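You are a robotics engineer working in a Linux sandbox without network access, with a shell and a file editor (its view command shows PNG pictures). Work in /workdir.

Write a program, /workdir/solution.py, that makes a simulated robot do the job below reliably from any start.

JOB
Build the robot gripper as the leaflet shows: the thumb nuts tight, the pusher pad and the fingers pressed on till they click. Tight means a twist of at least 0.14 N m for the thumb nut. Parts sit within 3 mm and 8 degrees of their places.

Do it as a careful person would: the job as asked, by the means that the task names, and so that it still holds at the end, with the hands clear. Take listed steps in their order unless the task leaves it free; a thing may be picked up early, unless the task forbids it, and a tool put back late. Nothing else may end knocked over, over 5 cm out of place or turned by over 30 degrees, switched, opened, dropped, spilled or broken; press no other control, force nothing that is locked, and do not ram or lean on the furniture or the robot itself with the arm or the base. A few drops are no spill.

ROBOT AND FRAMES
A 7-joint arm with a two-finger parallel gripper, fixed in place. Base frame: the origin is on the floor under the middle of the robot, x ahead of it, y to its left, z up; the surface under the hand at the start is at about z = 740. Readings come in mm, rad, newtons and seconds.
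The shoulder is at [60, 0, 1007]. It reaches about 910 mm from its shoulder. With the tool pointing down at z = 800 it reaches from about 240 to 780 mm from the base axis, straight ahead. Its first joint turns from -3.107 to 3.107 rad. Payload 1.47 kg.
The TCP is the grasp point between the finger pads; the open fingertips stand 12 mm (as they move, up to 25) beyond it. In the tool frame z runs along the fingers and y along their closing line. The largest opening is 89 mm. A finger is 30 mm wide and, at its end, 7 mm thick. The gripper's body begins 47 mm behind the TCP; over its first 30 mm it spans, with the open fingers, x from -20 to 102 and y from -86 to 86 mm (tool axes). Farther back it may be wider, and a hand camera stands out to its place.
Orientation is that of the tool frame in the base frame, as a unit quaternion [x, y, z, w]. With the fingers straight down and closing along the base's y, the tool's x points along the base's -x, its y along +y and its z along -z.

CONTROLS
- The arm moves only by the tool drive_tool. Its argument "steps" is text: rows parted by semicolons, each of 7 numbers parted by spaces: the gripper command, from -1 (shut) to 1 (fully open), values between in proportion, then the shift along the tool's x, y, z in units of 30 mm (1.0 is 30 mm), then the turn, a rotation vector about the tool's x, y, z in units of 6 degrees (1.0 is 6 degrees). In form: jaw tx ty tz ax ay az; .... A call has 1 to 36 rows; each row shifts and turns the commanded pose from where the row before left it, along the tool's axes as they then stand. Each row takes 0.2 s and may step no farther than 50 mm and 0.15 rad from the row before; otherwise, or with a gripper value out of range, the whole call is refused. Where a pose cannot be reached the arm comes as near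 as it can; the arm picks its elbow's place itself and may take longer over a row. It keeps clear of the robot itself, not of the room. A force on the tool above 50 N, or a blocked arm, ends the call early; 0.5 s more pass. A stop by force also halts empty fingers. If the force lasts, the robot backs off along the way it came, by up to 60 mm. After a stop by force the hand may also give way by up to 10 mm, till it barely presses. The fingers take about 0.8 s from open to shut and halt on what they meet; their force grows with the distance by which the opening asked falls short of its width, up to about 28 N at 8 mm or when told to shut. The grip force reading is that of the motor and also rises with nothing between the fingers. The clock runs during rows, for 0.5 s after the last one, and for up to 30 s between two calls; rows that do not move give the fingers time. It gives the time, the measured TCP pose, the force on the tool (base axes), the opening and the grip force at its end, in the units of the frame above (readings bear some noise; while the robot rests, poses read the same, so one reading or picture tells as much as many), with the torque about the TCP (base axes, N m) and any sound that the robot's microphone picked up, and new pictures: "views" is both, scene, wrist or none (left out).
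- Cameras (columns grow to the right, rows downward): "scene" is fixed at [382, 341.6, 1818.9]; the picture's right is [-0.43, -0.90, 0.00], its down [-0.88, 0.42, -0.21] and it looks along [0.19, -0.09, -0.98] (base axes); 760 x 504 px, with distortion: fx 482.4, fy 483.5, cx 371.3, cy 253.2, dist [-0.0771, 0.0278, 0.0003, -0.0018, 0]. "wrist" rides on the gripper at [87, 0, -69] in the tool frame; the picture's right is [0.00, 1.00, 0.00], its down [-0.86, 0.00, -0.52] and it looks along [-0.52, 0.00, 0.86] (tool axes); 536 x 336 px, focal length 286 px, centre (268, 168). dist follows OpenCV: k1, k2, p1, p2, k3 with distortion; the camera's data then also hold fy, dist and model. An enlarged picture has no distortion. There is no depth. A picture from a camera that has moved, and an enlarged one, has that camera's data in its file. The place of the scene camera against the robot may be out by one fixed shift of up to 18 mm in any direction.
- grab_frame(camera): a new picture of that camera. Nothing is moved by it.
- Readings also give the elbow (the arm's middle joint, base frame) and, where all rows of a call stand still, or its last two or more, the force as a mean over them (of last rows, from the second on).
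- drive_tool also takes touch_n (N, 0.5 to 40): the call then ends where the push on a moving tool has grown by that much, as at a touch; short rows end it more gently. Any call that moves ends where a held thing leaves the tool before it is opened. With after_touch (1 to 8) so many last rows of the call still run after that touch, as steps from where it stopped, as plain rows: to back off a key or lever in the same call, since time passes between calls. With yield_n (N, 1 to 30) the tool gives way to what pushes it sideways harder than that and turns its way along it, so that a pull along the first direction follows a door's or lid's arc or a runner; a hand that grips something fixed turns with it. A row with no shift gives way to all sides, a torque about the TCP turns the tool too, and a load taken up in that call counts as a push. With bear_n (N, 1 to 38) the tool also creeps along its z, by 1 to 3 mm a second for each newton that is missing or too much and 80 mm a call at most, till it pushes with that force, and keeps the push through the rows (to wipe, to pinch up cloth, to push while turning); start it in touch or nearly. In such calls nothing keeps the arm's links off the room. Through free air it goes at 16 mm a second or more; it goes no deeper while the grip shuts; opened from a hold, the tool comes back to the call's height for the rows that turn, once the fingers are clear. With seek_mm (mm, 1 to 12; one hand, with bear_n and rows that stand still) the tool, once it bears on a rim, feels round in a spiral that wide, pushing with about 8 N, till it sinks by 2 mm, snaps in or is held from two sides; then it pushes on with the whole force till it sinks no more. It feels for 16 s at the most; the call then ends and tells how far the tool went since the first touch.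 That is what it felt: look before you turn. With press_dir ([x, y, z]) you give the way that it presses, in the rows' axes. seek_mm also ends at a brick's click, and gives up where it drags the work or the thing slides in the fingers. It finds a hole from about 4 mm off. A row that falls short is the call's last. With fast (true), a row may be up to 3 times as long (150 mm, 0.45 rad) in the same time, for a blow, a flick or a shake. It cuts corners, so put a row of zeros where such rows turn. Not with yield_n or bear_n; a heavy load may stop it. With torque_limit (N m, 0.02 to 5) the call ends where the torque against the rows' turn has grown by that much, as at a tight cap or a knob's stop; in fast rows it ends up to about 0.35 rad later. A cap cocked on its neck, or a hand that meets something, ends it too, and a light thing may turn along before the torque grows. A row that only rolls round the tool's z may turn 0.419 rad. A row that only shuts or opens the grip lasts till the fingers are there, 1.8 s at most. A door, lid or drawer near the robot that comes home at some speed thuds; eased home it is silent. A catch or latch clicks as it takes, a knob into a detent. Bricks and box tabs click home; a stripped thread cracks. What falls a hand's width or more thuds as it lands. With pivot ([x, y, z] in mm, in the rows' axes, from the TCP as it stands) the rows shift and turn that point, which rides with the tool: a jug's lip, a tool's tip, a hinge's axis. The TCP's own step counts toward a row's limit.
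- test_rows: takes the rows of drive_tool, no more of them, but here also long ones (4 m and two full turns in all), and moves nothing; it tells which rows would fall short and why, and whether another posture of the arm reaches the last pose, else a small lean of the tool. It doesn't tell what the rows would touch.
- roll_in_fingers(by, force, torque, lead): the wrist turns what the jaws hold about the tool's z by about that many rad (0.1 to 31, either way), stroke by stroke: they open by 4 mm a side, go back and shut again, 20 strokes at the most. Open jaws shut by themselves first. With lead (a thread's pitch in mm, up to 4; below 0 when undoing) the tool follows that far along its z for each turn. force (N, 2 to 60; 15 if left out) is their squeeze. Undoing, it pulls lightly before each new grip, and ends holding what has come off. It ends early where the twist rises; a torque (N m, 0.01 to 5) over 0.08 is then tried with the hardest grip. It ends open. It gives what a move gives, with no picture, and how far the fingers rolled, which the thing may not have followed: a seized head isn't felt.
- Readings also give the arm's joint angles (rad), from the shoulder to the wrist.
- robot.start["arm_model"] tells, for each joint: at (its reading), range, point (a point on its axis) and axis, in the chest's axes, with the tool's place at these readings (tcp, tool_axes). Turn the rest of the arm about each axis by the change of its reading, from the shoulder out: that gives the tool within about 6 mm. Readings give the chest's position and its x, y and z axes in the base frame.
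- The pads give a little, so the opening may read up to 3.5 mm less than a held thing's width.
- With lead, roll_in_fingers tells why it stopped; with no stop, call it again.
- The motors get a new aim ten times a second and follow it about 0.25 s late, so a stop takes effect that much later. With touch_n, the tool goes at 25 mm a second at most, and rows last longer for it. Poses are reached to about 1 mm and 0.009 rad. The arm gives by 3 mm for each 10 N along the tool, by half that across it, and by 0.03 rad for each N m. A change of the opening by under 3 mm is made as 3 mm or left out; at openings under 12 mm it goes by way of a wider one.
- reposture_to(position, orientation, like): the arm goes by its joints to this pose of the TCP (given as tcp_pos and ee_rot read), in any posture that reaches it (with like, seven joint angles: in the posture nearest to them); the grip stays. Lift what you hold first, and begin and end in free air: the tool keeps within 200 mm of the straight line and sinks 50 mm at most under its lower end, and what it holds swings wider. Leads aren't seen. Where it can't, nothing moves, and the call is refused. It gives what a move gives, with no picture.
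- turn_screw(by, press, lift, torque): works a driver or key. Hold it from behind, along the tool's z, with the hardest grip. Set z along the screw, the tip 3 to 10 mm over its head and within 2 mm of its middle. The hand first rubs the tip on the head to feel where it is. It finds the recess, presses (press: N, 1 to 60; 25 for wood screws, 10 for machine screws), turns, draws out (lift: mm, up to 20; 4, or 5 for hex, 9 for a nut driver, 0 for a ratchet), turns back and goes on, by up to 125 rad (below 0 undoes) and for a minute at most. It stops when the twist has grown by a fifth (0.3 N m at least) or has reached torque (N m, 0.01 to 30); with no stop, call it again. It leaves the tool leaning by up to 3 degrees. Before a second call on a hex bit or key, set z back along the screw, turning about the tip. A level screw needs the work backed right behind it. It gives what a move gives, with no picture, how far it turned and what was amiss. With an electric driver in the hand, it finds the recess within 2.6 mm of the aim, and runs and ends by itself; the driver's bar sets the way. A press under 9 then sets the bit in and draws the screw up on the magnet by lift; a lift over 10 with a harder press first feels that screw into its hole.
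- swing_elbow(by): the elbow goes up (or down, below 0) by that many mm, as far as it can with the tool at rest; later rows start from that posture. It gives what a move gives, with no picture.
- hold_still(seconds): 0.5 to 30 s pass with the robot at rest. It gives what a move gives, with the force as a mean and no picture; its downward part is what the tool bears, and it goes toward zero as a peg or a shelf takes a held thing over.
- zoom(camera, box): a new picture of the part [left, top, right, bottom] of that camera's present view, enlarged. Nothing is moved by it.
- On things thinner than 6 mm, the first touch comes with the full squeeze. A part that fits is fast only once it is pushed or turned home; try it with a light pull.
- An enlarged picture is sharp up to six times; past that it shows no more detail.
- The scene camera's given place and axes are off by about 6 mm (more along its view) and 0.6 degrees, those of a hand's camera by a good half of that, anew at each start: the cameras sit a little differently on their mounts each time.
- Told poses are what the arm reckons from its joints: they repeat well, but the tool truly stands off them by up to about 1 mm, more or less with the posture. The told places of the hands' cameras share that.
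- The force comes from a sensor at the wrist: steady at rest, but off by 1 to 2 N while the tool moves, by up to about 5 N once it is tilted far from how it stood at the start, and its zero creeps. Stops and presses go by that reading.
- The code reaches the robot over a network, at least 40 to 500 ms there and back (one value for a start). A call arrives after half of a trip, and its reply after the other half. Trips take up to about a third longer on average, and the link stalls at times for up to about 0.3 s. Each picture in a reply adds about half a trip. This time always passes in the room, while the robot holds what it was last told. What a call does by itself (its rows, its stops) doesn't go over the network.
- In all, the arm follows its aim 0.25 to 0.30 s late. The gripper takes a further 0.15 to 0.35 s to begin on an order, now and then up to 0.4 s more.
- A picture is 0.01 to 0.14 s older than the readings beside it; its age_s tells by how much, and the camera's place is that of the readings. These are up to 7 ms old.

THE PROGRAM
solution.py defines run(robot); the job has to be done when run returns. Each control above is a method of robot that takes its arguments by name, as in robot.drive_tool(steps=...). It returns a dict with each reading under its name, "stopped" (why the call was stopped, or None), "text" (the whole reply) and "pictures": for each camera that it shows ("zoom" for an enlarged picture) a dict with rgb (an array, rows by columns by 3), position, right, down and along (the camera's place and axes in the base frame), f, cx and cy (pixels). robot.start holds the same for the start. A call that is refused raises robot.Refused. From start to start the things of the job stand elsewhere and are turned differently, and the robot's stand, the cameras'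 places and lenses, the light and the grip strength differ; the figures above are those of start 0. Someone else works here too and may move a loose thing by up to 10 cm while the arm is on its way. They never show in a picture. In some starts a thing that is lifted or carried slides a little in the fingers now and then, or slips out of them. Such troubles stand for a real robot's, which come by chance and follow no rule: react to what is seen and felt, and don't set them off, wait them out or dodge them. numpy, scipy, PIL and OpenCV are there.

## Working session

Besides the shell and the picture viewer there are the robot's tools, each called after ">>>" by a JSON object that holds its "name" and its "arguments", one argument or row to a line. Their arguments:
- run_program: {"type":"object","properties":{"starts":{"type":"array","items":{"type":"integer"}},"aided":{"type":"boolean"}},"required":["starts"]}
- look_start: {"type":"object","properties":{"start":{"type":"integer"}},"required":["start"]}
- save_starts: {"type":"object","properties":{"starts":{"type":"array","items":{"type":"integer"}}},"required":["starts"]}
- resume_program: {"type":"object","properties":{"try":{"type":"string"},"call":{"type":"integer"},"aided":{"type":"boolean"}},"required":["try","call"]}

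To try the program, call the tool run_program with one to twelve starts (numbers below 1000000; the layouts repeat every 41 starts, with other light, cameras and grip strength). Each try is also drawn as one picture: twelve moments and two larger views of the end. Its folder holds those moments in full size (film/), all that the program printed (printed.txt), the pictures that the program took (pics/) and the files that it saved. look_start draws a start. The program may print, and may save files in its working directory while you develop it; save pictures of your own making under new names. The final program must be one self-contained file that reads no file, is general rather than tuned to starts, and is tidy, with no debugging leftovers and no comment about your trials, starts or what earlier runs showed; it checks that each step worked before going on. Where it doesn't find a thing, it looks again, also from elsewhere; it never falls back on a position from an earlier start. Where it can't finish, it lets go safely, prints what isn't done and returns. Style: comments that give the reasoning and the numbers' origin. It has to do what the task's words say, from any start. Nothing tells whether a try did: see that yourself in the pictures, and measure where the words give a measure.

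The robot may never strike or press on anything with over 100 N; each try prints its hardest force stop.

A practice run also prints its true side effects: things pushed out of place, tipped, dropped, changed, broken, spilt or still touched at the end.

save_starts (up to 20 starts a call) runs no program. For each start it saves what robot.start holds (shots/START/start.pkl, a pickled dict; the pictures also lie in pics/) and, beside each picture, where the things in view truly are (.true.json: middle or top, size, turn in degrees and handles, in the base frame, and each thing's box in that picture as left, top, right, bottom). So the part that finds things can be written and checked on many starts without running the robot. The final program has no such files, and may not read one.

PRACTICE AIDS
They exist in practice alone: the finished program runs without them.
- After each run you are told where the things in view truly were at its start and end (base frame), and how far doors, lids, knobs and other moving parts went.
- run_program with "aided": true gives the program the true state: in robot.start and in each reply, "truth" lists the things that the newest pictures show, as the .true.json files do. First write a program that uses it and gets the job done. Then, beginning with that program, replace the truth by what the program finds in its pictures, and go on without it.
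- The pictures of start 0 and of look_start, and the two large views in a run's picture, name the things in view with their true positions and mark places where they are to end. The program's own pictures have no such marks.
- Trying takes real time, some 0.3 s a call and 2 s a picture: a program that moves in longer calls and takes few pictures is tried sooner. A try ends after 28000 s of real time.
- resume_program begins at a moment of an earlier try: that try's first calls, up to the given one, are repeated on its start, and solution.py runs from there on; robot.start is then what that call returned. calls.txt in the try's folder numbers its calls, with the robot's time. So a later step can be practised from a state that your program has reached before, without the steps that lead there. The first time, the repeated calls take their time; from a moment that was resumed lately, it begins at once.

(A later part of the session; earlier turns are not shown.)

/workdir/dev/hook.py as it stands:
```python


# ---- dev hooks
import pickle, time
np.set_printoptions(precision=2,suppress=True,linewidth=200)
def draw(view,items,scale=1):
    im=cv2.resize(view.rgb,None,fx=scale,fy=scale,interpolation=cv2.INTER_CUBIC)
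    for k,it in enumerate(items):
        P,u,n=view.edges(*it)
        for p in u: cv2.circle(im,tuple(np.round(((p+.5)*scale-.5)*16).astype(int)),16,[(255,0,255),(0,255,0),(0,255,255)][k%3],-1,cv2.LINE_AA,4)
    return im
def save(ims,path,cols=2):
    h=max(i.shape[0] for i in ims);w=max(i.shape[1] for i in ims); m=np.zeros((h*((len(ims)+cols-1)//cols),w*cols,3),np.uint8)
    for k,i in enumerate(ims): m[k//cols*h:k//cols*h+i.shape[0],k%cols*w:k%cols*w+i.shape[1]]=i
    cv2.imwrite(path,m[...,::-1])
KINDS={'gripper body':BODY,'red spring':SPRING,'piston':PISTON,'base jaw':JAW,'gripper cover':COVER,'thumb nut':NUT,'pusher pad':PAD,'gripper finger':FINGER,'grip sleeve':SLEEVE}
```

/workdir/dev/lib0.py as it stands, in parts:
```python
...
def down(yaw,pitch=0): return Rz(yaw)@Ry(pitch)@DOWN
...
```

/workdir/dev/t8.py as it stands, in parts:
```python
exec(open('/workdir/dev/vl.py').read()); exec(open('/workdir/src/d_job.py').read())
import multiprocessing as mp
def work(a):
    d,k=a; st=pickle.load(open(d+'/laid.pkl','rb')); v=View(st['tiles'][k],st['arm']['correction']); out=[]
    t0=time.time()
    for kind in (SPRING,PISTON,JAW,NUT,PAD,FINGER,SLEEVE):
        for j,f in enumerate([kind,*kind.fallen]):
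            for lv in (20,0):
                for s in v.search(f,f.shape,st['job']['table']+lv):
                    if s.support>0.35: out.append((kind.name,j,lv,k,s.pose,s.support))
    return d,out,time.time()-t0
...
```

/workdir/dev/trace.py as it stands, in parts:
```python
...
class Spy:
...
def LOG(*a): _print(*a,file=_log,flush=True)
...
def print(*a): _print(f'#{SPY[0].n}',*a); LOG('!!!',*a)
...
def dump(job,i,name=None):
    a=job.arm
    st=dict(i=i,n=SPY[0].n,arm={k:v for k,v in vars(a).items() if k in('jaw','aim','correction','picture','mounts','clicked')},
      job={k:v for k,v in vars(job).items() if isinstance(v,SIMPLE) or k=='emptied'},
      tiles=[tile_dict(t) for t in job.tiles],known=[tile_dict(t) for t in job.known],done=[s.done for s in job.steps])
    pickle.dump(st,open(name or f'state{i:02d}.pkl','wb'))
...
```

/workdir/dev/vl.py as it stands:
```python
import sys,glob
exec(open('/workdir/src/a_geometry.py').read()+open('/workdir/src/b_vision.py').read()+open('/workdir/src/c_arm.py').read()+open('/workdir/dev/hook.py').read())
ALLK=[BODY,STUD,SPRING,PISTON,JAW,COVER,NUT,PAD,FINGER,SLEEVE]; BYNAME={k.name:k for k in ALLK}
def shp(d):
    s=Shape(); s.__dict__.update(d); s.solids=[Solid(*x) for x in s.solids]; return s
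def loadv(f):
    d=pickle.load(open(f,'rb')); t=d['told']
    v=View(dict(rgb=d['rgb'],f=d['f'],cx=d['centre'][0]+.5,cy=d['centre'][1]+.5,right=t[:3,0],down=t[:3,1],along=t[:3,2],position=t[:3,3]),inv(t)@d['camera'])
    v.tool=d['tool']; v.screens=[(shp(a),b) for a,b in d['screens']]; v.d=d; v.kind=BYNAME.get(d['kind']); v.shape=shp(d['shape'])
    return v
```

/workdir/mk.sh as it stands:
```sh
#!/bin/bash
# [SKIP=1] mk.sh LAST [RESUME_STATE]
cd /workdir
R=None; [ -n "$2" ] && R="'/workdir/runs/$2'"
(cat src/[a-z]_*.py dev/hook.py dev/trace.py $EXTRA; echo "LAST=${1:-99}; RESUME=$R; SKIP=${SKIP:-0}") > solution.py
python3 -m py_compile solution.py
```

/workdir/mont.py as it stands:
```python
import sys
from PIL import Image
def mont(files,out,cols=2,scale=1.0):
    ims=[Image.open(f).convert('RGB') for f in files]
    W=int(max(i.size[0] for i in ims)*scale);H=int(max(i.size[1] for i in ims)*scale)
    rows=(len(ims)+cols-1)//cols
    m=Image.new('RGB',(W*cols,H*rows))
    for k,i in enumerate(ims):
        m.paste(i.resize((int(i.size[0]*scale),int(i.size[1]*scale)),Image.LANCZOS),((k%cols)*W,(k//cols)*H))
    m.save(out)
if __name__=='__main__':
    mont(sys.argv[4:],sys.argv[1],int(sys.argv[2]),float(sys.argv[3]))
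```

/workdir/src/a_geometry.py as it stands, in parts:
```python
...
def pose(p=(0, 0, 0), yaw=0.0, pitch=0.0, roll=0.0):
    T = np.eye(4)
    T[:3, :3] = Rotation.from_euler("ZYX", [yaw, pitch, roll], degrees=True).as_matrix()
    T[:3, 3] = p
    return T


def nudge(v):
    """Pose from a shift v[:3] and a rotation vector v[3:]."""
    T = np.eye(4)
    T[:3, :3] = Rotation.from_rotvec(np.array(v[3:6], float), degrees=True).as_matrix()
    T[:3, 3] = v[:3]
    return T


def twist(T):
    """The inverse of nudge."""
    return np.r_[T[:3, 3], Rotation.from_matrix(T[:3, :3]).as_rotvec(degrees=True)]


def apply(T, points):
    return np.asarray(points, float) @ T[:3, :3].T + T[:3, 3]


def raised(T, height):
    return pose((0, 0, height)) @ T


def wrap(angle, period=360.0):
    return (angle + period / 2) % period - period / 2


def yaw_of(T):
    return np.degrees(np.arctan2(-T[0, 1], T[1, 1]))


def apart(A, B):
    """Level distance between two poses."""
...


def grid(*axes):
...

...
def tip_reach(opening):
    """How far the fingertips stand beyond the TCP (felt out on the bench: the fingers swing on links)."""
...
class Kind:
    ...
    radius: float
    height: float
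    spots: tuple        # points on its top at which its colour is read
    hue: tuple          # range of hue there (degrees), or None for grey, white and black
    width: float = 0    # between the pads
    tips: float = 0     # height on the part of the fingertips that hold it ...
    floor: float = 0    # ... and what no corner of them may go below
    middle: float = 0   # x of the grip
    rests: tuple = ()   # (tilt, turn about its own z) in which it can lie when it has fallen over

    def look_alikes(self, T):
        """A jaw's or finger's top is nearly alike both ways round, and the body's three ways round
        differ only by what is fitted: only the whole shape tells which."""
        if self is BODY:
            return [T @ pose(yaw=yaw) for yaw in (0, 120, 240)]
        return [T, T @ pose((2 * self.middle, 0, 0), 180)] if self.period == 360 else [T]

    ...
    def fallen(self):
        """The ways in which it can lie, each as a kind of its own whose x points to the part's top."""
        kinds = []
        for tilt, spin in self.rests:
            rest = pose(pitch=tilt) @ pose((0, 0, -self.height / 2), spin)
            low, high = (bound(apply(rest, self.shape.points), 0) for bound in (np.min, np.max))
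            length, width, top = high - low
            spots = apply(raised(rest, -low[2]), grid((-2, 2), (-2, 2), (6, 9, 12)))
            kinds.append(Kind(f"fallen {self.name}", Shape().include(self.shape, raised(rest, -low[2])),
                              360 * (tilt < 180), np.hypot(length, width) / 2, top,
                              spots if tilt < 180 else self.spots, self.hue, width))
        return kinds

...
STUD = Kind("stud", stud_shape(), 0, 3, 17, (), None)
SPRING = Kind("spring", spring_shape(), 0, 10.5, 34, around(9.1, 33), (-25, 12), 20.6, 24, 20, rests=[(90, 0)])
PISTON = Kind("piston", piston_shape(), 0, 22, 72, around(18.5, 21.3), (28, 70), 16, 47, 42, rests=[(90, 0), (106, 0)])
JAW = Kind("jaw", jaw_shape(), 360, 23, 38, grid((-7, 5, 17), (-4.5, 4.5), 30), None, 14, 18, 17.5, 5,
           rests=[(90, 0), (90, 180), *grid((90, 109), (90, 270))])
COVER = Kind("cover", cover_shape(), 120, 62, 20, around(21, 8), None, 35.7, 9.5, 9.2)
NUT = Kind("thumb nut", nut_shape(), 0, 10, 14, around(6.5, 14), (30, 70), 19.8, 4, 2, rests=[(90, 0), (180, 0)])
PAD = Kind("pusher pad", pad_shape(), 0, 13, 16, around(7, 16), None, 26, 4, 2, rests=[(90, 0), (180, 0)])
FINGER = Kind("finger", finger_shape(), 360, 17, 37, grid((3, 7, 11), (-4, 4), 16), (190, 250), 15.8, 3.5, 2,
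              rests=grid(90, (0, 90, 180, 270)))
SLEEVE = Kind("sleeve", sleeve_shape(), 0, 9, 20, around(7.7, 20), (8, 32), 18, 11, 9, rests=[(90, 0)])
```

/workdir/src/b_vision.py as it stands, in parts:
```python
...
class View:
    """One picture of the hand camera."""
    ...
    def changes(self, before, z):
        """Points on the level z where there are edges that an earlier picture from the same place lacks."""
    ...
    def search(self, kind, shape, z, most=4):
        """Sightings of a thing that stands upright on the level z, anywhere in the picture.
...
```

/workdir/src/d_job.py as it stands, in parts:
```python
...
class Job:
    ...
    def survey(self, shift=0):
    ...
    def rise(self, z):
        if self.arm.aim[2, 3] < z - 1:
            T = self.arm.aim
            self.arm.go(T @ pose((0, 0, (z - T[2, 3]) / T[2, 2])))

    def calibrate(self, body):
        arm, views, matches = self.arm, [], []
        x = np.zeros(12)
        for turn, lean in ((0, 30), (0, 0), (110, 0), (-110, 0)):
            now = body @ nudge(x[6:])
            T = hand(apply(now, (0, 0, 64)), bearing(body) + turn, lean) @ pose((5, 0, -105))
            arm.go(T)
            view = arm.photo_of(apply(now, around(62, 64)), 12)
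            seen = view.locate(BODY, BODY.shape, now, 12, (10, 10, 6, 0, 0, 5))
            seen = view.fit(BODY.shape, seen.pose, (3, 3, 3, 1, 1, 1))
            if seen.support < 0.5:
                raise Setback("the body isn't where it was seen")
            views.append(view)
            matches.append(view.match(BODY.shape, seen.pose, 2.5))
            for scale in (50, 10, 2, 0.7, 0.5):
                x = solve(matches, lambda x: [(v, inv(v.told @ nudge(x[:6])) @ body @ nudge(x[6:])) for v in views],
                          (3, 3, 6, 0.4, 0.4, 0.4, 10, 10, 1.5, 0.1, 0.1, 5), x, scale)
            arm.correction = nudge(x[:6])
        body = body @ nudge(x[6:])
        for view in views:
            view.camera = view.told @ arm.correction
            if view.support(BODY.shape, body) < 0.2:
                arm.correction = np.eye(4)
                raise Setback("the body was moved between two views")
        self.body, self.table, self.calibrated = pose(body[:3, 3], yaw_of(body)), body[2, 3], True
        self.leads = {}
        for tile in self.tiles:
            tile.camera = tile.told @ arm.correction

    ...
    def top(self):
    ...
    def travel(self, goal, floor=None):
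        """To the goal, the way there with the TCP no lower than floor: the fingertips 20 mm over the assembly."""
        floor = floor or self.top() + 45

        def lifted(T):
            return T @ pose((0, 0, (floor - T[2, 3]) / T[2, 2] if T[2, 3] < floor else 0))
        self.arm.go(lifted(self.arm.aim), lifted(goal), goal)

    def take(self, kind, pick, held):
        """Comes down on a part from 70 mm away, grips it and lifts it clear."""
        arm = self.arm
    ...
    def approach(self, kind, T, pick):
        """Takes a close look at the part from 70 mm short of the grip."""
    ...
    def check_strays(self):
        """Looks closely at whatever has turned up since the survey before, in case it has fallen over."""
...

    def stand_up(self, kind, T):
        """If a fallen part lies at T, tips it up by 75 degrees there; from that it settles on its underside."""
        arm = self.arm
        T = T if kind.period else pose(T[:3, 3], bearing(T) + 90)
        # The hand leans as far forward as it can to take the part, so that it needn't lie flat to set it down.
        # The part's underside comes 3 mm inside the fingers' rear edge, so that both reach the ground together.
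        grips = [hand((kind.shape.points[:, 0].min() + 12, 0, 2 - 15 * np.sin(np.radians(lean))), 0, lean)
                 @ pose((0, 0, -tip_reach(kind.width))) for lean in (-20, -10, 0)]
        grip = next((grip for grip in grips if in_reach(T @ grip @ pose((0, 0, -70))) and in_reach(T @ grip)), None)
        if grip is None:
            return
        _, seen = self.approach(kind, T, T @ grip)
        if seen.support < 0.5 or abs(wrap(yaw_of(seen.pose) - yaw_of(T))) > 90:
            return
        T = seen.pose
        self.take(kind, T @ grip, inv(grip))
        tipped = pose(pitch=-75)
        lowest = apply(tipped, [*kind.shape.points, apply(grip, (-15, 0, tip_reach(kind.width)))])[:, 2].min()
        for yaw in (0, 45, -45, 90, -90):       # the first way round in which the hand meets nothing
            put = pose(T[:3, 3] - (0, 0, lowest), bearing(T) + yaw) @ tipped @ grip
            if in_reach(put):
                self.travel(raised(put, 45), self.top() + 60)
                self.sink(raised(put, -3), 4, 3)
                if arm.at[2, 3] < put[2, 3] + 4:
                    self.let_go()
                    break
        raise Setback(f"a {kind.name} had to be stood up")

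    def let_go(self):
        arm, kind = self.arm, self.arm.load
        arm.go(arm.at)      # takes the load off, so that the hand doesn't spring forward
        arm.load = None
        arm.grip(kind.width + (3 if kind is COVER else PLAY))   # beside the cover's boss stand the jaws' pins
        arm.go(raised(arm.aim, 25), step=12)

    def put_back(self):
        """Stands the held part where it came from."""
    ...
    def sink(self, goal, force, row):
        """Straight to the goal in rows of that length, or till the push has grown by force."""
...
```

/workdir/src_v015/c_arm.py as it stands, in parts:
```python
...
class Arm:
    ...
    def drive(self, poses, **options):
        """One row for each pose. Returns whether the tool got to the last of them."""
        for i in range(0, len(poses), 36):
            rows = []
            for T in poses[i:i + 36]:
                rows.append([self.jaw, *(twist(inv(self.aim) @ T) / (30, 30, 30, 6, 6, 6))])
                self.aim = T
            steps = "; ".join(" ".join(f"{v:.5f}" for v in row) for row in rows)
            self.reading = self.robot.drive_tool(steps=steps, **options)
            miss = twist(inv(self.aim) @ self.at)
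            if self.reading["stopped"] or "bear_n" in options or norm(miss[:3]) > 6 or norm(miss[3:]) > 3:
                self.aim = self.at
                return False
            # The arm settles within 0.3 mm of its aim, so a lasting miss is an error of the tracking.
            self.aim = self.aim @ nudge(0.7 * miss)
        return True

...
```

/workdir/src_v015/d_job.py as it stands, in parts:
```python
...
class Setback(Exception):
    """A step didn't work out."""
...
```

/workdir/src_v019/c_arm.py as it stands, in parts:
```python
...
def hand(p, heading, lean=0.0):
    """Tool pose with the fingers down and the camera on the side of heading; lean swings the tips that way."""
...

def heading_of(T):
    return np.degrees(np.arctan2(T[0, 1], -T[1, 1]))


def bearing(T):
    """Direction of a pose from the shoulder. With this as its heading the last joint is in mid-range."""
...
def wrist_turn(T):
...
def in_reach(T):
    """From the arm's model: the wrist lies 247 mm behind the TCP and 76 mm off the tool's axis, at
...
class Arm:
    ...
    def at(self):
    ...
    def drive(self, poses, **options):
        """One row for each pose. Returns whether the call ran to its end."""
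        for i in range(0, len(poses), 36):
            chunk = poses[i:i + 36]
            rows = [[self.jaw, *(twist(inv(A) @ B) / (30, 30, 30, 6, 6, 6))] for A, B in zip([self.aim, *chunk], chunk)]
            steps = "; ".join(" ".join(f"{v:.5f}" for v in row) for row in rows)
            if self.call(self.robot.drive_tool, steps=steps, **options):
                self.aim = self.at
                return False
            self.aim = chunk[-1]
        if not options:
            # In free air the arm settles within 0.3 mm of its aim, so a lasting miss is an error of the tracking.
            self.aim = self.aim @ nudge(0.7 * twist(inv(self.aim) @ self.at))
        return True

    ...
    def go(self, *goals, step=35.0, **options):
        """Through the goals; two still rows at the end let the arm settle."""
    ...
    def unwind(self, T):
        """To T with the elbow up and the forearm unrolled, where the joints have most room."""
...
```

```bash
cd /workdir && python3 - <<'E'
p='src/d_job.py'; s=open(p).read()
a=s.index("    def stand_up(self"); b=s.index("    def let_go(self")
s=s[:a]+'''    def stand_up(self, kind, T):
        """If a fallen part lies at T, tips it up by 75 degrees there; from that it settles the rest of the way."""
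        # The hand leans as far forward as it can to take the part, so that it needn't lie flat to set it down.
        # The part's underside comes 3 mm inside the fingers' rear edge, so that both reach the ground together.
        tip = tip_reach(kind.width)
        grips = [hand((kind.shape.points[:, 0].min() + 12, 0, 2 + 15 * np.sin(np.radians(lean))), 0, -lean)
                 @ pose((0, 0, -tip)) for lean in (20, 10, 0)]

        def best_grip():
            return next((grip for grip in grips if in_reach(T @ grip) and in_reach(raised(T @ grip, 60))), None)

        T = T if kind.period else pose(T[:3, 3], bearing(T) + 90)
        if (grip := best_grip()) is None:
            return
        T, support = self.approach(kind, T, T @ grip)[1]
        if support < 0.5 or (grip := best_grip()) is None:
            return
        self.take(kind, T @ grip, inv(grip))
        tipped = pose(pitch=-75)
        lowest = apply(tipped, [*kind.shape.points, apply(grip, (-15, 0, tip))])[:, 2].min()
        for yaw in (0, 45, -45, 90, -90):       # the first way round in which the hand meets nothing
            put = pose(T[:3, 3] - (0, 0, lowest), bearing(T) + yaw) @ tipped @ grip
            if in_reach(put):
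                self.travel(put @ pose((0, 0, 0)) if False else raised(put, 45), self.top() + 60)
                self.sink(raised(put, -3), 4, 3)
                if self.arm.at[2, 3] < put[2, 3] + 4:
                    self.let_go()
                    break
        raise Setback(f"a {kind.name} had to be stood up")

'''.replace("put @ pose((0, 0, 0)) if False else ","")+s[b:]
open(p,'w').write(s)
E
cat > dev/t9.py <<'E'
exec(open('/workdir/dev/vl.py').read())
import json
from PIL import Image
for d in sys.argv[1:]:
    st=pickle.load(open(d+'/laid.pkl','rb')); K=[]
    for f in sorted(glob.glob(d+'/pics/*_zoom.json'))[:11]:
        j=json.load(open(f)); j['rgb']=np.array(Image.open(f[:-4]+'png').convert('RGB')); K.append({k:j[k] for k in 'rgb f cx cy right down along position'.split()})
    st['known']=K; pickle.dump(st,open(d+'/laid.pkl','wb'))
    P=[]
    for a,b in zip(K,st['tiles']):
        A,B=(View(x,st['arm']['correction']) for x in (a,b))
        for p in B.changes(A,770):
            if all(norm(p-q)>30 for q in P): P.append(p)
    print(d,len(P),' '.join(f'({p[0]:.0f},{p[1]:.0f})' for p in P))
E
python3 dev/t9.py runs/022_start1{1,3,5}
cat > dev/x4.py <<'E'

def run(robot):
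    SPY[0]=Spy(robot); job=Job(SPY[0]); arm=job.arm
    su=Job.stand_up
    class Next(Exception): pass
    def stand_up(job,k,T):
        LOG('STAND',k.name,T[:3,3],yaw_of(T))
        if any(apart(T,D)<25 for D in did): return
        try: su(job,k,T)
        except Setback as e:
            print(e); did.append(T)
            if arm.load: job.put_back()
    Job.stand_up=stand_up
    for r in range(2):
        did=[]; job.check_strays(); job.survey()
        for k,t in enumerate(job.tiles): cv2.imwrite(f'tile{r}{k:02d}.jpg',t.rgb[...,::-1])
E
EXTRA=dev/x4.py ./mk.sh 99 022_start11/laid.pkl
```

```text
runs/022_start11 12 (598,246) (509,238) (410,275) (419,219) (386,-193) (484,-398) (450,-421) (501,-303) (457,-314) (481,-217) (616,-289) (402,308)
runs/022_start13 17 (585,259) (459,320) (420,353) (524,203) (487,207) (408,257) (559,65) (503,239) (518,-144) (416,-196) (511,-237) (417,-255) (353,-333) (371,-239) (341,-189) (769,134) (419,384)
runs/022_start15 12 (372,431) (500,275) (397,312) (548,-147) (430,275) (469,-96) (453,-192) (411,-128) (422,-296) (375,-228) (355,-145) (804,36)
```

```bash
cd /workdir && for k in "7 0.03" "5 0.05" "5 0.04"; do set -- $k; sed -i -E "s/np.ones\(\([0-9], [0-9]\), np.uint8\)\) < 0.25/np.ones(($1, $1), np.uint8)) < 0.25/; s/\(density > [0-9.]+\)/(density > $2)/" src/b_vision.py; echo $k; python3 dev/t9.py runs/022_start1{1,3,5} | awk '{s=$1" "$2; for(i=3;i<=NF;i++) if ($i ~ /^\((5[6-9].,-2|[7-9]..,|[123]..,[0-9]?[0-9]\))/) s=s" "$i; print s}'; done
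```

```text
7 0.03
runs/022_start11 13 (596,-211)
runs/022_start13 19 (780,83) (769,134)
runs/022_start15 13 (712,305) (804,36)
5 0.05
runs/022_start11 15 (595,-212)
runs/022_start13 23 (787,92) (768,134) (872,253) (911,75)
runs/022_start15 20 (712,304) (804,36)
5 0.04
runs/022_start11 17 (595,-212)
runs/022_start13 25 (744,-168) (787,92) (768,134) (872,253) (911,75)
runs/022_start15 21 (712,304) (804,36)
```

```bash
cd /workdir && sed -i -E "s/np.ones\(\([0-9], [0-9]\), np.uint8\)\) < 0.25/np.ones((7, 7), np.uint8)) < 0.25/; s/\(density > [0-9.]+\)/(density > 0.03)/" src/b_vision.py && EXTRA=dev/x4.py ./mk.sh 99 022_start11/laid.pkl
```

```text
(no output)
```

>>> {"name": "resume_program", "arguments": {
  "try": "022_start11",
  "call": 164
}}

```text
start 11: the program ran to its end; ended at 1080 s after 130 calls; force stops 0; side effects: none; picture: runs/023_start11/film.png
truly, at the start (base frame, mm): gripper body middle [483.0, -10.0, 780.0], turned 137.0 degrees; red spring middle [628.0, 236.0, 777.0], turned -81.0 degrees; piston middle [549.0, 224.0, 796.0], turned -81.0 degrees; base jaw middle [419.0, 387.0, 779.0], turned -81.0 degrees; grip sleeve middle [505.0, -241.0, 770.0], turned -75.0 degrees; base jaw middle [431.0, 303.0, 779.0], turned -81.0 degrees; grip sleeve middle [527.0, -323.0, 770.0], turned -75.0 degrees; base jaw middle [444.0, 219.0, 779.0], turned -81.0 degrees; grip sleeve middle [549.0, -406.0, 770.0], turned -75.0 degrees; gripper cover middle [558.0, 367.0, 770.0], turned -81.0 degrees; gripper finger middle [428.0, -262.0, 778.0], turned -75.0 degrees; thumb nut middle [583.0, -221.0, 767.0], turned -75.0 degrees; gripper finger middle [450.0, -344.0, 778.0], turned -75.0 degrees; thumb nut middle [604.0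, -303.0, 767.0], turned -75.0 degrees; gripper finger middle [471.0, -426.0, 778.0], turned -75.0 degrees; thumb nut middle [626.0, -385.0, 767.0], turned -75.0 degrees
truly, at the end (base frame, mm): gripper body middle [483.0, -10.0, 780.0], turned 137.0 degrees; red spring middle [600.0, 247.0, 777.0], turned -92.0 degrees; piston middle [513.0, 243.0, 783.0], turned -129.0 degrees; base jaw middle [419.0, 387.0, 779.0], turned -81.0 degrees; grip sleeve middle [484.0, -210.0, 768.0], turned -120.0 degrees; base jaw middle [412.0, 287.0, 770.0], turned 116.0 degrees; grip sleeve middle [503.0, -302.0, 770.0], turned 67.0 degrees; base jaw middle [414.0, 207.0, 779.0], turned 30.0 degrees; grip sleeve middle [549.0, -406.0, 770.0], turned -75.0 degrees; gripper cover middle [558.0, 367.0, 770.0], turned -81.0 degrees; gripper finger middle [381.0, -75.0, 748.0], turned -36.0 degrees; thumb nut middle [585.0, -214.0, 769.0], turned 176.0 degrees; gripper finger middle [449.0, -323.0, 768.0], turned 174.0 degrees; thumb nut middle [612.0, -294.0, 769.0], turned -152.0 degrees; gripper finger middle [469.0, -409.0, 768.0], turned 176.0 degrees; thumb nut middle [626.0, -385.0, 767.0], turned -75.0 degrees
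#180 a fallen jaw had to be stood up
#187 the fingers didn't get the fallen finger
#197 the fingers didn't get the fallen finger
#209 the fingers didn't get the fallen finger
#270 the fallen finger slipped out of the fingers
```

```bash
cd /workdir; sed -n 1,95p runs/023_start11/trace.txt | sed -E 's/F=\[[^]]*\]//; s/ d=\[[^]]*\]//; s/ px.*//' | grep -vE "drive [0-9]+  t=.* w=8[89]" | cut -c1-150 | head -75
```

```text
stray [492. 273.] pusher pad[]@1 0.50 | fallen jaw[1]@21 0.48 | fallen finger[1]@21 0.44 | fallen sleeve[0]@21 0.44
  v001 pusher pad sup=0.50 at=[492.1  272.79 740.72] yaw=-0.0
stray [433. 217.] fallen jaw[0]@21 0.58 | fallen jaw[5]@21 0.58 | fallen thumb nut[0]@1 0.53 | fallen jaw[1]@1 0.52
  v002 fallen jaw sup=0.58 at=[432.93 217.41 760.75] yaw=171.1
STAND fallen jaw [411.64 286.61 760.48] -154.62947967634517
stray [434. 217.] fallen jaw[0]@21 0.72 | fallen thumb nut[0]@21 0.62 | fallen jaw[5]@21 0.61 | fallen jaw[1]@21 0.61
  v003 fallen jaw sup=0.72 at=[433.58 217.25 760.67] yaw=171.1
STAND fallen jaw [433.58 217.25 760.67] 171.07968047629635
  #171 drive 28  t=585 p=[407.7 220.5 856. ]  w=32.3  
  v004 fallen jaw sup=0.72 at=[433.8  217.74 760.67] yaw=170.9
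  v005 fallen jaw sup=0.32 at=[441.19 216.98 760.67] yaw=-3.7
  #173 drive 9 {'touch_n': 5} t=590 p=[432.  217.7 790.9]  w=32.3  
  #174 drive 1  t=592 p=[432.  217.9 791. ]  w=24.0  
  #175 drive 5  t=594 p=[431.9 218.3 821. ]  w=24.0  
  #176 drive 36  t=603 p=[409.1 203.1 833.7]  w=24.0  
  #177 drive 18 {'touch_n': 4} t=608 p=[409.1 203.5 787.8]  w=24.0 stopped in row 18: TOUCH 
  #178 drive 3  t=609 p=[409.1 203.5 787.8]  w=24.0  
  #179 drive 1  t=611 p=[409.1 203.5 787.8]  w=33.6  
  #180 drive 5  t=613 p=[409.  203.3 811.9]  w=33.3  
!!! a fallen jaw had to be stood up
STAND fallen thumb nut [430.51 218.49 760.73] 171.12140048323795
STAND fallen jaw [433.61 217.2  760.54] 171.01434578584846
  #181 drive 12  t=614 p=[381.1 187.5 834.1]  w=33.6  
stray [ 378. -203.] fallen finger[2]@1 0.70 | fallen finger[1]@1 0.42 | fallen finger[0]@1 0.41 | fallen finger[0]@21 0.36
  v006 fallen finger sup=0.70 at=[ 377.96 -202.88  740.65] yaw=-29.9
STAND fallen finger [ 377.96 -202.88  740.65] -29.908273004627045
  #184 drive 10  t=643 p=[ 419.3 -204.   821.3]  w=24.8  
  v007 fallen finger sup=0.88 at=[ 378.01 -202.3   740.65] yaw=-30.1
  v008 fallen finger sup=0.32 at=[ 370.37 -198.29  740.65] yaw=158.3
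  #186 drive 9 {'touch_n': 5} t=647 p=[ 393.3 -204.1  790.1]  w=24.8 stopped in row 6: TOUCH 
  #187 drive 4  t=649 p=[ 400.4 -215.2  837.4]  w=24.8  
!!! the fingers didn't get the fallen finger
  #188 drive 7  t=651 p=[ 435.5 -235.5  949.6]  w=24.8  
stray [ 469. -410.] fallen finger[1]@21 0.70 | fallen finger[0]@1 0.58 | fallen finger[1]@1 0.51 | finger[]@21 0.45
  v009 fallen finger sup=0.70 at=[ 469.14 -410.09  760.65] yaw=86.6
STAND fallen finger [ 469.14 -410.09  760.65] 86.57442748574356
  #191 drive 28  t=685 p=[ 420.8 -374.4 1000.6]  w=38.4  
  v010 fallen finger sup=0.75 at=[ 468.35 -409.94  760.65] yaw=86.0
  v011 fallen finger sup=0.23 at=[ 465.01 -410.89  760.65] yaw=-94.6
  #193 drive 15  t=687 p=[ 420.8 -373.6  999.8]  w=38.4  
  #194 drive 20 {'touch_n': 5} t=688 p=[ 420.6 -373.8  997.6]  w=38.4  
  #195 drive 1  t=690 p=[ 420.7 -373.4  997.6]  w=0.0  
  #196 drive 1  t=692 p=[ 420.7 -373.4  997.6]  w=38.7  
  #197 drive 18  t=693 p=[ 420.  -371.6  996.4]  w=38.7  
!!! the fingers didn't get the fallen finger
STAND fallen finger [ 476.6  -410.36  740.89] 86.56741705462878
  #198 drive 4  t=694 p=[ 417.8 -370.3 1006.2]  w=38.7  
stray [ 503. -303.] sleeve[]@21 0.87 | sleeve[]@1 0.68 | fallen finger[1]@21 0.68 | fallen finger[2]@21 0.59
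  v012 sleeve sup=0.87 at=[ 502.9  -302.61  760.59] yaw=-0.0
stray [ 503. -303.] sleeve[]@21 0.94 | sleeve[]@1 0.66 | fallen finger[1]@21 0.66 | fallen finger[2]@21 0.63
  v013 sleeve sup=0.94 at=[ 503.01 -302.7   760.65] yaw=-0.0
STAND fallen finger [ 449.09 -322.94  760.64] 84.45282586972108
  #203 drive 27  t=753 p=[ 427.8 -282.1  995.7]  w=38.7  
  v014 fallen finger sup=0.70 at=[ 448.72 -323.57  760.64] yaw=84.2
  v015 fallen finger sup=0.28 at=[ 444.04 -325.37  760.64] yaw=-97.2
  #205 drive 13  t=755 p=[ 427.9 -281.   993.7]  w=38.7  
  #206 drive 19 {'touch_n': 5} t=757 p=[ 427.1 -279.7  991.8]  w=38.7  
  #207 drive 1  t=758 p=[ 427.1 -279.8  991.8]  w=0.0  
  #208 drive 1  t=760 p=[ 427.1 -279.8  991.8]  w=38.7  
  #209 drive 16  t=761 p=[ 427.2 -278.9  989.5]  w=38.7  
!!! the fingers didn't get the fallen finger
STAND fallen finger [ 455.81 -323.61  760.75] 83.36335086255097
STAND fallen finger [ 455.84 -323.48  740.86] 83.13862746568726
  #210 drive 4  t=763 p=[ 426.  -277.3  997.6]  w=38.7  
stray [ 484. -210.] fallen sleeve[0]@21 0.75 | fallen sleeve[0]@1 0.63 | fallen thumb nut[0]@1 0.30 | fallen thumb nut[0]@21 0.29
  v016 fallen sleeve sup=0.75 at=[ 483.53 -210.45  760.78] yaw=-31.1
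STAND fallen sleeve [ 483.53 -210.45  760.78] -31.144730813230527
  #213 drive 11  t=796 p=[ 507.7 -226.4  895.2]  w=27.2  
  v017 fallen sleeve sup=0.89 at=[ 484.09 -210.46  760.78] yaw=-30.5
  v018 fallen sleeve sup=0.95 at=[ 484.12 -210.49  760.78] yaw=149.5
STAND fallen sleeve [ 484.52 -209.57  740.77] -30.579545134424695
  #215 drive 5  t=798 p=[ 507.4 -226.6  894.9]  w=27.2  
  v019 fallen sleeve sup=0.13 at=[ 476.66 -205.88  740.77] yaw=-44.4
  v020 fallen sleeve sup=0.15 at=[ 476.89 -206.11  740.77] yaw=135.5
  #217 drive 6  t=800 p=[ 507.1 -226.2  898.9]  w=27.2  
```

```bash
cd /workdir && python3 - <<'E'
p='src/a_geometry.py'; s=open(p).read()
s=s.replace("for tilt, spin in self.rests:","for tilt, spin, period in self.rests:").replace("360 * (tilt < 180), np.hypot","period, np.hypot")
s=s.replace("# (tilt, turn about its own z) in which it can lie when it has fallen over","# how it can lie when it has fallen over: (tilt, turn about its own z, period)")
s=s.replace("20.6, 24, 20, rests=[(90, 0)])","20.6, 24, 20, rests=[(90, 0, 180)])")
s=s.replace("rests=[(90, 0), (106, 0)])","rests=grid((90, 106), 0, 360))")
s=s.replace("rests=[(90, 0), (90, 180), *grid((90, 109), (90, 270))])","rests=[*grid(90, (0, 90, 180, 270), 360), *grid(109, (90, 270), 360)])")
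s=s.replace("rests=[(90, 0), (180, 0)])","rests=[(90, 0, 360), (180, 0, 0)])")
s=s.replace("rests=grid(90, (0, 90, 180, 270)))","rests=grid(90, (0, 90, 180, 270), 360))")
s=s.replace("18, 11, 9, rests=[(90, 0)])","18, 11, 9, rests=[(90, 0, 180)])")
open(p,'w').write(s)
p='src/d_job.py'; s=open(p).read()
a=s.index("    def stand_up(self"); b=s.index("    def let_go(self")
s=s[:a]+'''    def stand_up(self, kind, T):
        """If a fallen part lies at T, tips it up by 75 degrees there; from that it settles the rest of the way."""
        tip, tipped = tip_reach(kind.width), pose(pitch=-75)
        # The hand leans as far forward as it can to take the part, so that it needn't lie flat to set it down.
        # The part's underside comes 3 mm inside the fingers' rear edge, so that both reach the ground together.
        turns = sorted((pose(yaw=yaw) for yaw in np.arange(0, 360, kind.period or 45)),
                       key=lambda turn: abs(wrist_turn(T @ turn)))
        grips = [hand((kind.shape.points[:, 0].min() + 12, 0, 2 + 15 * np.sin(np.radians(lean))), 0, -lean)
                 @ pose((0, 0, -tip)) for lean in (20, 10, 0)]
        ways = [(T @ turn, grip) for grip in grips for turn in turns if in_reach(T @ turn @ grip)]
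        if not ways:
            return
        T, grip = ways[0]
        self.swing_over(T @ grip)
        W, support = self.approach(kind, T, T @ grip)[1]
        if support < 0.5 or abs(wrap(yaw_of(W) - yaw_of(T))) > 90:
            return
        self.take(kind, W @ grip, inv(grip))
        lowest = apply(tipped, [*kind.shape.points, apply(grip, (-15, 0, tip))])[:, 2].min()
        for yaw in (0, 45, -45, 90, -90):       # the first way round in which the hand meets nothing
            put = pose(W[:3, 3] - (0, 0, lowest), bearing(W) + yaw) @ tipped @ grip
            if in_reach(put):
                self.swing_over(put)
                self.arm.go(raised(put, 100))
                self.sink(raised(put, -3), 4, 3)
                if self.arm.at[2, 3] < put[2, 3] + 4:
                    self.let_go()
                    break
        raise Setback(f"a {kind.name} had to be stood up")

'''+s[b:]
s=s.replace('''    def calibrate(self''','''    def swing_over(self, T):
        """High above T, in a posture that leaves the joints room for an unusual turn or lean."""
        self.rise(1000)
        self.arm.unwind(raised(T, 960 - T[2, 3]))

    def calibrate(self''')
s=s.replace('''        self.arm.go(lifted(self.arm.aim), lifted(goal), goal)
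''','''        self.arm.go(lifted(self.arm.aim), lifted(goal), goal)
        if norm(self.arm.at[:3, 3] - goal[:3, 3]) > 5:
            raise Setback("the arm fell short of its goal")
''')
s=s.replace('''            T = self.arm.aim
            self.arm.go(T @ pose((0, 0, (z - T[2, 3]) / T[2, 2])))''','''            self.arm.go(lifted(self.arm.aim, z))''')
s=s.replace('''
        def lifted(T):
            return T @ pose((0, 0, (floor - T[2, 3]) / T[2, 2] if T[2, 3] < floor else 0))
        self.arm.go(lifted(self.arm.aim), lifted(goal), goal)''','''        self.arm.go(lifted(self.arm.aim, floor), lifted(goal, floor), goal)''')
open(p,'w').write(s)
p='src/c_arm.py'; s=open(p).read()
s=s.replace('''def heading_of(T):''','''def lifted(T, z):
    """The tool pose T drawn back along its fingers, or straight up if it leans far, till it is at least at z."""
    way = T[:3, 2] if T[2, 2] < -0.75 else np.array([0, 0, 1])
    return pose(way * max(z - T[2, 3], 0) / way[2]) @ T


def heading_of(T):''')
s=s.replace('''            self.aim = self.aim @ nudge(0.7 * twist(inv(self.aim) @ self.at))''','''            miss = twist(inv(self.aim) @ self.at)
            self.aim = self.aim @ nudge(miss * (0.7 if norm(miss) < 3 else 1))''')
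open(p,'w').write(s)
E
sed -i 's/for r in range(2)/for r in range(1)/' dev/x4.py; EXTRA=dev/x4.py ./mk.sh 99 022_start15/laid.pkl
```

```text
(no output)
```

>>> {"name": "resume_program", "arguments": {
  "try": "022_start15",
  "call": 166
}}

```text
refused: call: 1 to 164 in that try
```

>>> {"name": "resume_program", "arguments": {
  "try": "022_start15",
  "call": 164
}}

```text
start 15: the program ran to its end; ended at 877 s after 101 calls; force stops 0; side effects: none; picture: runs/024_start15/film.png
truly, at the start (base frame, mm): gripper body middle [450.0, 64.0, 780.0], turned -169.0 degrees; red spring middle [531.0, 258.0, 777.0], turned -108.0 degrees; piston middle [455.0, 282.0, 796.0], turned -108.0 degrees; base jaw middle [410.0, 486.0, 779.0], turned -108.0 degrees; grip sleeve middle [428.0, -140.0, 770.0], turned -62.0 degrees; base jaw middle [384.0, 405.0, 779.0], turned -108.0 degrees; grip sleeve middle [467.0, -216.0, 770.0], turned -62.0 degrees; base jaw middle [358.0, 323.0, 779.0], turned -108.0 degrees; grip sleeve middle [507.0, -291.0, 770.0], turned -62.0 degrees; gripper cover middle [526.0, 406.0, 770.0], turned -108.0 degrees; gripper finger middle [357.0, -177.0, 778.0], turned -62.0 degrees; thumb nut middle [499.0, -103.0, 767.0], turned -62.0 degrees; gripper finger middle [396.0, -253.0, 778.0], turned -62.0 degrees; thumb nut middle [538.0, -179.0, 767.0], turned -62.0 degrees; gripper finger middle [436.0, -328.0, 778.0], turned -62.0 degrees; thumb nut middle [578.0, -254.0, 767.0], turned -62.0 degrees
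truly, at the end (base frame, mm): gripper body middle [450.0, 64.0, 780.0], turned -169.0 degrees; red spring middle [502.0, 273.0, 777.0], turned -47.0 degrees; piston middle [415.0, 308.0, 777.0], turned -99.0 degrees; base jaw middle [410.0, 486.0, 779.0], turned -108.0 degrees; grip sleeve middle [411.0, -139.0, 768.0], turned 83.0 degrees; base jaw middle [374.0, 406.0, 772.0], turned -52.0 degrees; grip sleeve middle [455.0, -196.0, 770.0], turned -105.0 degrees; base jaw middle [350.0, 320.0, 780.0], turned 21.0 degrees; grip sleeve middle [507.0, -291.0, 770.0], turned -62.0 degrees; gripper cover middle [526.0, 406.0, 770.0], turned -108.0 degrees; gripper finger middle [353.0, -144.0, 770.0], turned -79.0 degrees; thumb nut middle [472.0, -101.0, 769.0], turned -33.0 degrees; gripper finger middle [356.0, -243.0, 768.0], turned 77.0 degrees; thumb nut middle [551.0, -153.0, 769.0], turned 90.0 degrees; gripper finger middle [433.0, -309.0, 768.0], turned 21.0 degrees; thumb nut middle [578.0, -254.0, 767.0], turned -62.0 degrees
#202 the robot refused a move (it found no way there; nothing moved)
#218 the robot refused a move (it found no way there; nothing moved)
#236 the robot refused a move (it found no way there; nothing moved)
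```

```bash
cd /workdir; cat runs/024_start15/trace.txt | sed -E 's/F=\[[^]]*\]//; s/ d=\[[^]]*\]//; s/ px.*//; s/fallen /f-/g' | grep -vE "drive [0-9]+  t=.* w=8[89]" | grep -vE "^  v" | cut -c1-125 | head -60; python3 mont.py /tmp/m.png 3 0.8 runs/024_start15/v00{1,2,3,4,5,6,7,8,9}.jpg
```

```text
stray [383. 399.] f-spring[0]@-0 0.78 | f-pusher pad[0]@20 0.70 | f-pusher pad[0]@-0 0.68 | f-jaw[0]@-0 0.65
STAND f-spring [382.72 399.04 739.52] 37.339321668553424
  #169 repos   t=507 p=[386.9 402.  960.2]  w=88.7  
  #170 drive 7  t=510 p=[405.2 416.7 835.4]  w=29.5  
STAND f-pusher pad [385.71 406.95 759.57] -142.64906669804122
  #172 drive 8  t=513 p=[448.7 449.7 985.8]  w=29.5  
  #173 repos   t=518 p=[375.3 399.3 959.9]  w=29.5  
  #174 drive 7  t=520 p=[357.1 384.3 855.8]  w=34.7  
STAND f-pusher pad [387.14 405.24 739.55] -142.64569428287848
  #176 drive 7  t=524 p=[ 315.5  352.7 1000.1]  w=34.7  
  #177 repos   t=525 p=[377.5 397.4 959.4]  w=34.7  
  #178 drive 7  t=527 p=[358.2 383.7 835.9]  w=34.7  
  #180 drive 7  t=530 p=[ 310.5  346.4 1000.8]  w=34.7  
stray [502. 274.] spring[]@20 0.65 | spring[]@-0 0.49 | f-thumb nut[0]@20 0.45 | f-thumb nut[0]@-0 0.44
stray [425. 344.] pusher pad[]@20 0.76 | f-thumb nut[0]@-0 0.67 | f-spring[0]@-0 0.66 | f-thumb nut[0]@20 0.61
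stray [ 552. -155.] f-thumb nut[0]@20 0.57 | f-thumb nut[0]@-0 0.48 | thumb nut[]@-0 0.46 | f-thumb nut[1]@20 0.45
STAND f-thumb nut [ 551.54 -154.8   759.55] -90.45429191339849
  #187 repos   t=600 p=[ 551.7 -168.5  959.5]  w=88.7  
  #188 drive 7  t=603 p=[ 551.2 -191.4  856.5]  w=28.4  
  #190 drive 7  t=606 p=[ 549.8 -244.4  999.9]  w=28.4  
stray [ 470. -102.] f-thumb nut[0]@20 0.56 | f-thumb nut[0]@-0 0.54 | sleeve[]@20 0.49 | f-thumb nut[1]@-0 0.44
stray [ 411. -137.] f-sleeve[0]@20 0.68 | f-finger[1]@-0 0.46 | f-thumb nut[0]@-0 0.41 | f-sleeve[0]@-0 0.37
STAND f-sleeve [ 411.39 -137.25  759.57] -6.876591237537804
  #195 repos   t=651 p=[ 400.3 -135.4  959.9]  w=88.4  
  #196 drive 7  t=654 p=[ 377.  -133.2  855.5]  w=26.5  
  #198 drive 9 {'touch_n': 5} t=659 p=[ 399.9 -136.5  790.7]  w=26.5  
  #199 drive 1  t=661 p=[ 399.9 -136.5  790.7]  w=16.4  
  #200 drive 4  t=663 p=[ 400.1 -136.6  819.9]  w=16.4  
  #201 drive 8  t=666 p=[ 334.8 -128.3  999.6]  w=16.4  
!!! the robot refused a move (it found no way there; nothing moved)
  #203 drive 10  t=669 p=[ 401.  -137.3  805.7]  w=16.4  
  #204 drive 11 {'touch_n': 5} t=672 p=[ 399.9 -137.3  790.5]  w=16.4 stopped in row 10: TOUCH 
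  #205 drive 3  t=673 p=[ 400.1 -137.3  790.5]  w=16.4  
  #206 drive 1  t=675 p=[ 400.1 -137.3  790.6]  w=26.8  
  #207 drive 5  t=677 p=[ 400.8 -137.5  815.1]  w=26.8  
  #208 drive 8  t=679 p=[ 332.  -128.6  999.7]  w=26.8  
stray [ 433. -308.] f-finger[3]@20 0.57 | f-finger[3]@-0 0.47 | f-finger[2]@20 0.47 | f-thumb nut[0]@20 0.46
STAND f-finger [ 432.74 -307.88  759.48] 110.84642506341598
  #211 repos   t=710 p=[ 432.5 -305.9  959.8]  w=88.4  
  #212 drive 7  t=713 p=[ 422.1 -283.9  855.2]  w=38.9  
  #214 drive 10 {'touch_n': 5} t=718 p=[ 430.6 -307.1  790.3]  w=38.3  
  #215 drive 1  t=720 p=[ 430.6 -307.1  790.3]  w=30.1  
  #216 drive 4  t=721 p=[ 432.2 -307.1  819.7]  w=30.1  
  #217 drive 8  t=724 p=[ 408.5 -246.4 1000. ]  w=30.1  
!!! the robot refused a move (it found no way there; nothing moved)
  #219 drive 10  t=727 p=[ 431.4 -307.4  805. ]  w=30.1  
  #220 drive 10 {'touch_n': 5} t=730 p=[ 432.  -307.   790.2]  w=30.1  
  #221 drive 3  t=732 p=[ 432.  -307.1  790.2]  w=30.1  
  #222 drive 1  t=733 p=[ 432.  -307.   790.2]  w=39.6  
  #223 drive 5  t=735 p=[ 432.5 -306.5  815.3]  w=39.6  
  #224 drive 8  t=738 p=[ 407.5 -242.9 1000.1]  w=39.6  
stray [ 456. -195.] sleeve[]@20 1.00 | sleeve[]@-0 0.63 | f-thumb nut[0]@-0 0.35 | f-thumb nut[0]@20 0.34
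stray [ 356. -241.] f-finger[3]@20 0.76 | f-finger[3]@-0 0.66 | f-finger[2]@20 0.55 | finger[]@20 0.54
STAND f-finger [ 355.65 -240.52  759.48] 166.2787452107314
  #229 repos   t=786 p=[ 354.  -239.4  959.8]  w=88.7  
  #230 drive 7  t=789 p=[ 330.  -234.7  855.6]  w=38.9  
  #232 drive 10 {'touch_n': 5} t=794 p=[ 354.2 -240.8  789.7]  w=38.9  
  #233 drive 1  t=795 p=[ 354.1 -240.8  789.7]  w=30.1  
  #234 drive 5  t=797 p=[ 353.2 -241.3  819.7]  w=30.1  
  #235 drive 8  t=800 p=[ 288.8 -225.3 1000. ]  w=30.1  
```

View /tmp/m.png

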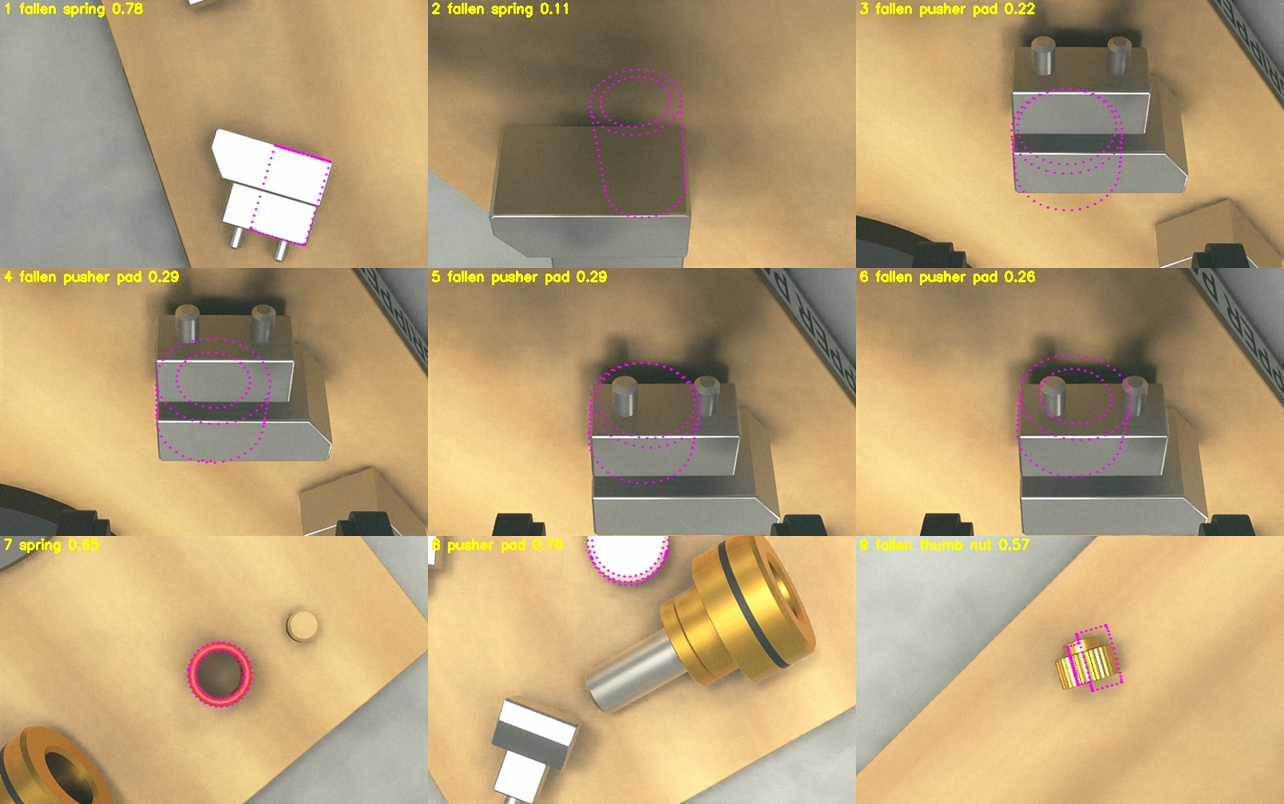

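```bash
cd /workdir && cat > dev/t10.py <<'E'
exec(open('/workdir/dev/vl.py').read())
ims=[]
for f,kind in [('024_start15/v001',JAW),('024_start15/v008',PISTON),('024_start15/v009',NUT),('024_start15/v008',JAW),('023_start11/v001',PISTON),('023_start11/v002',JAW)]:
    v=loadv('runs/'+f+'.pkl'); z=v.d['pose'][2,3]; z-=20*(z>750); t=time.time()
    R=sorted([(s.support,j,lv,w,s.pose) for j,w in enumerate((kind,*kind.fallen)) for lv in (20,0) for s in v.search(w,w.shape,z+lv,2)],key=lambda r:-r[0])
    print(f,kind.name,'%.0fs'%(time.time()-t),[(round(r[0],2),r[1],r[2],round(yaw_of(r[4]))) for r in R[:5]])
    ims.append(draw(v,[(R[0][3].shape,R[0][4])]) if R else v.rgb)
save([cv2.resize(i,None,fx=.8,fy=.8,interpolation=cv2.INTER_AREA) for i in ims],'/tmp/m.png',3)
E
python3 dev/t10.py
```

```text
024_start15/v001 jaw 8s [(0.64, 1, 0, -143), (0.63, 3, 0, -143), (0.58, 2, 20, -142), (0.49, 2, 0, -140), (0.45, 1, 20, -143)]
024_start15/v008 piston 4s [(0.5, 2, 20, 162), (0.34, 2, 0, 161), (0.27, 1, 0, -104), (0.25, 1, 20, -109), (0.19, 1, 0, -101)]
024_start15/v009 thumb nut 1s [(0.57, 1, 20, -90), (0.49, 1, 0, -98), (0.46, 0, 0, 0), (0.42, 2, 20, 0), (0.42, 0, 20, 0)]
024_start15/v008 jaw 8s [(0.56, 1, 20, -159), (0.49, 1, 0, -159), (0.45, 3, 0, -160), (0.44, 3, 20, -158), (0.38, 2, 0, -159)]
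023_start11/v001 piston 4s [(0.26, 1, 0, 51), (0.24, 1, 20, 51), (0.21, 2, 20, 33), (0.16, 0, 0, 0), (0.14, 2, 0, 179)]
023_start11/v002 jaw 8s [(0.59, 1, 20, 171), (0.57, 6, 20, -155), (0.53, 3, 0, 174), (0.5, 3, 20, 170), (0.49, 1, 0, 171)]
```

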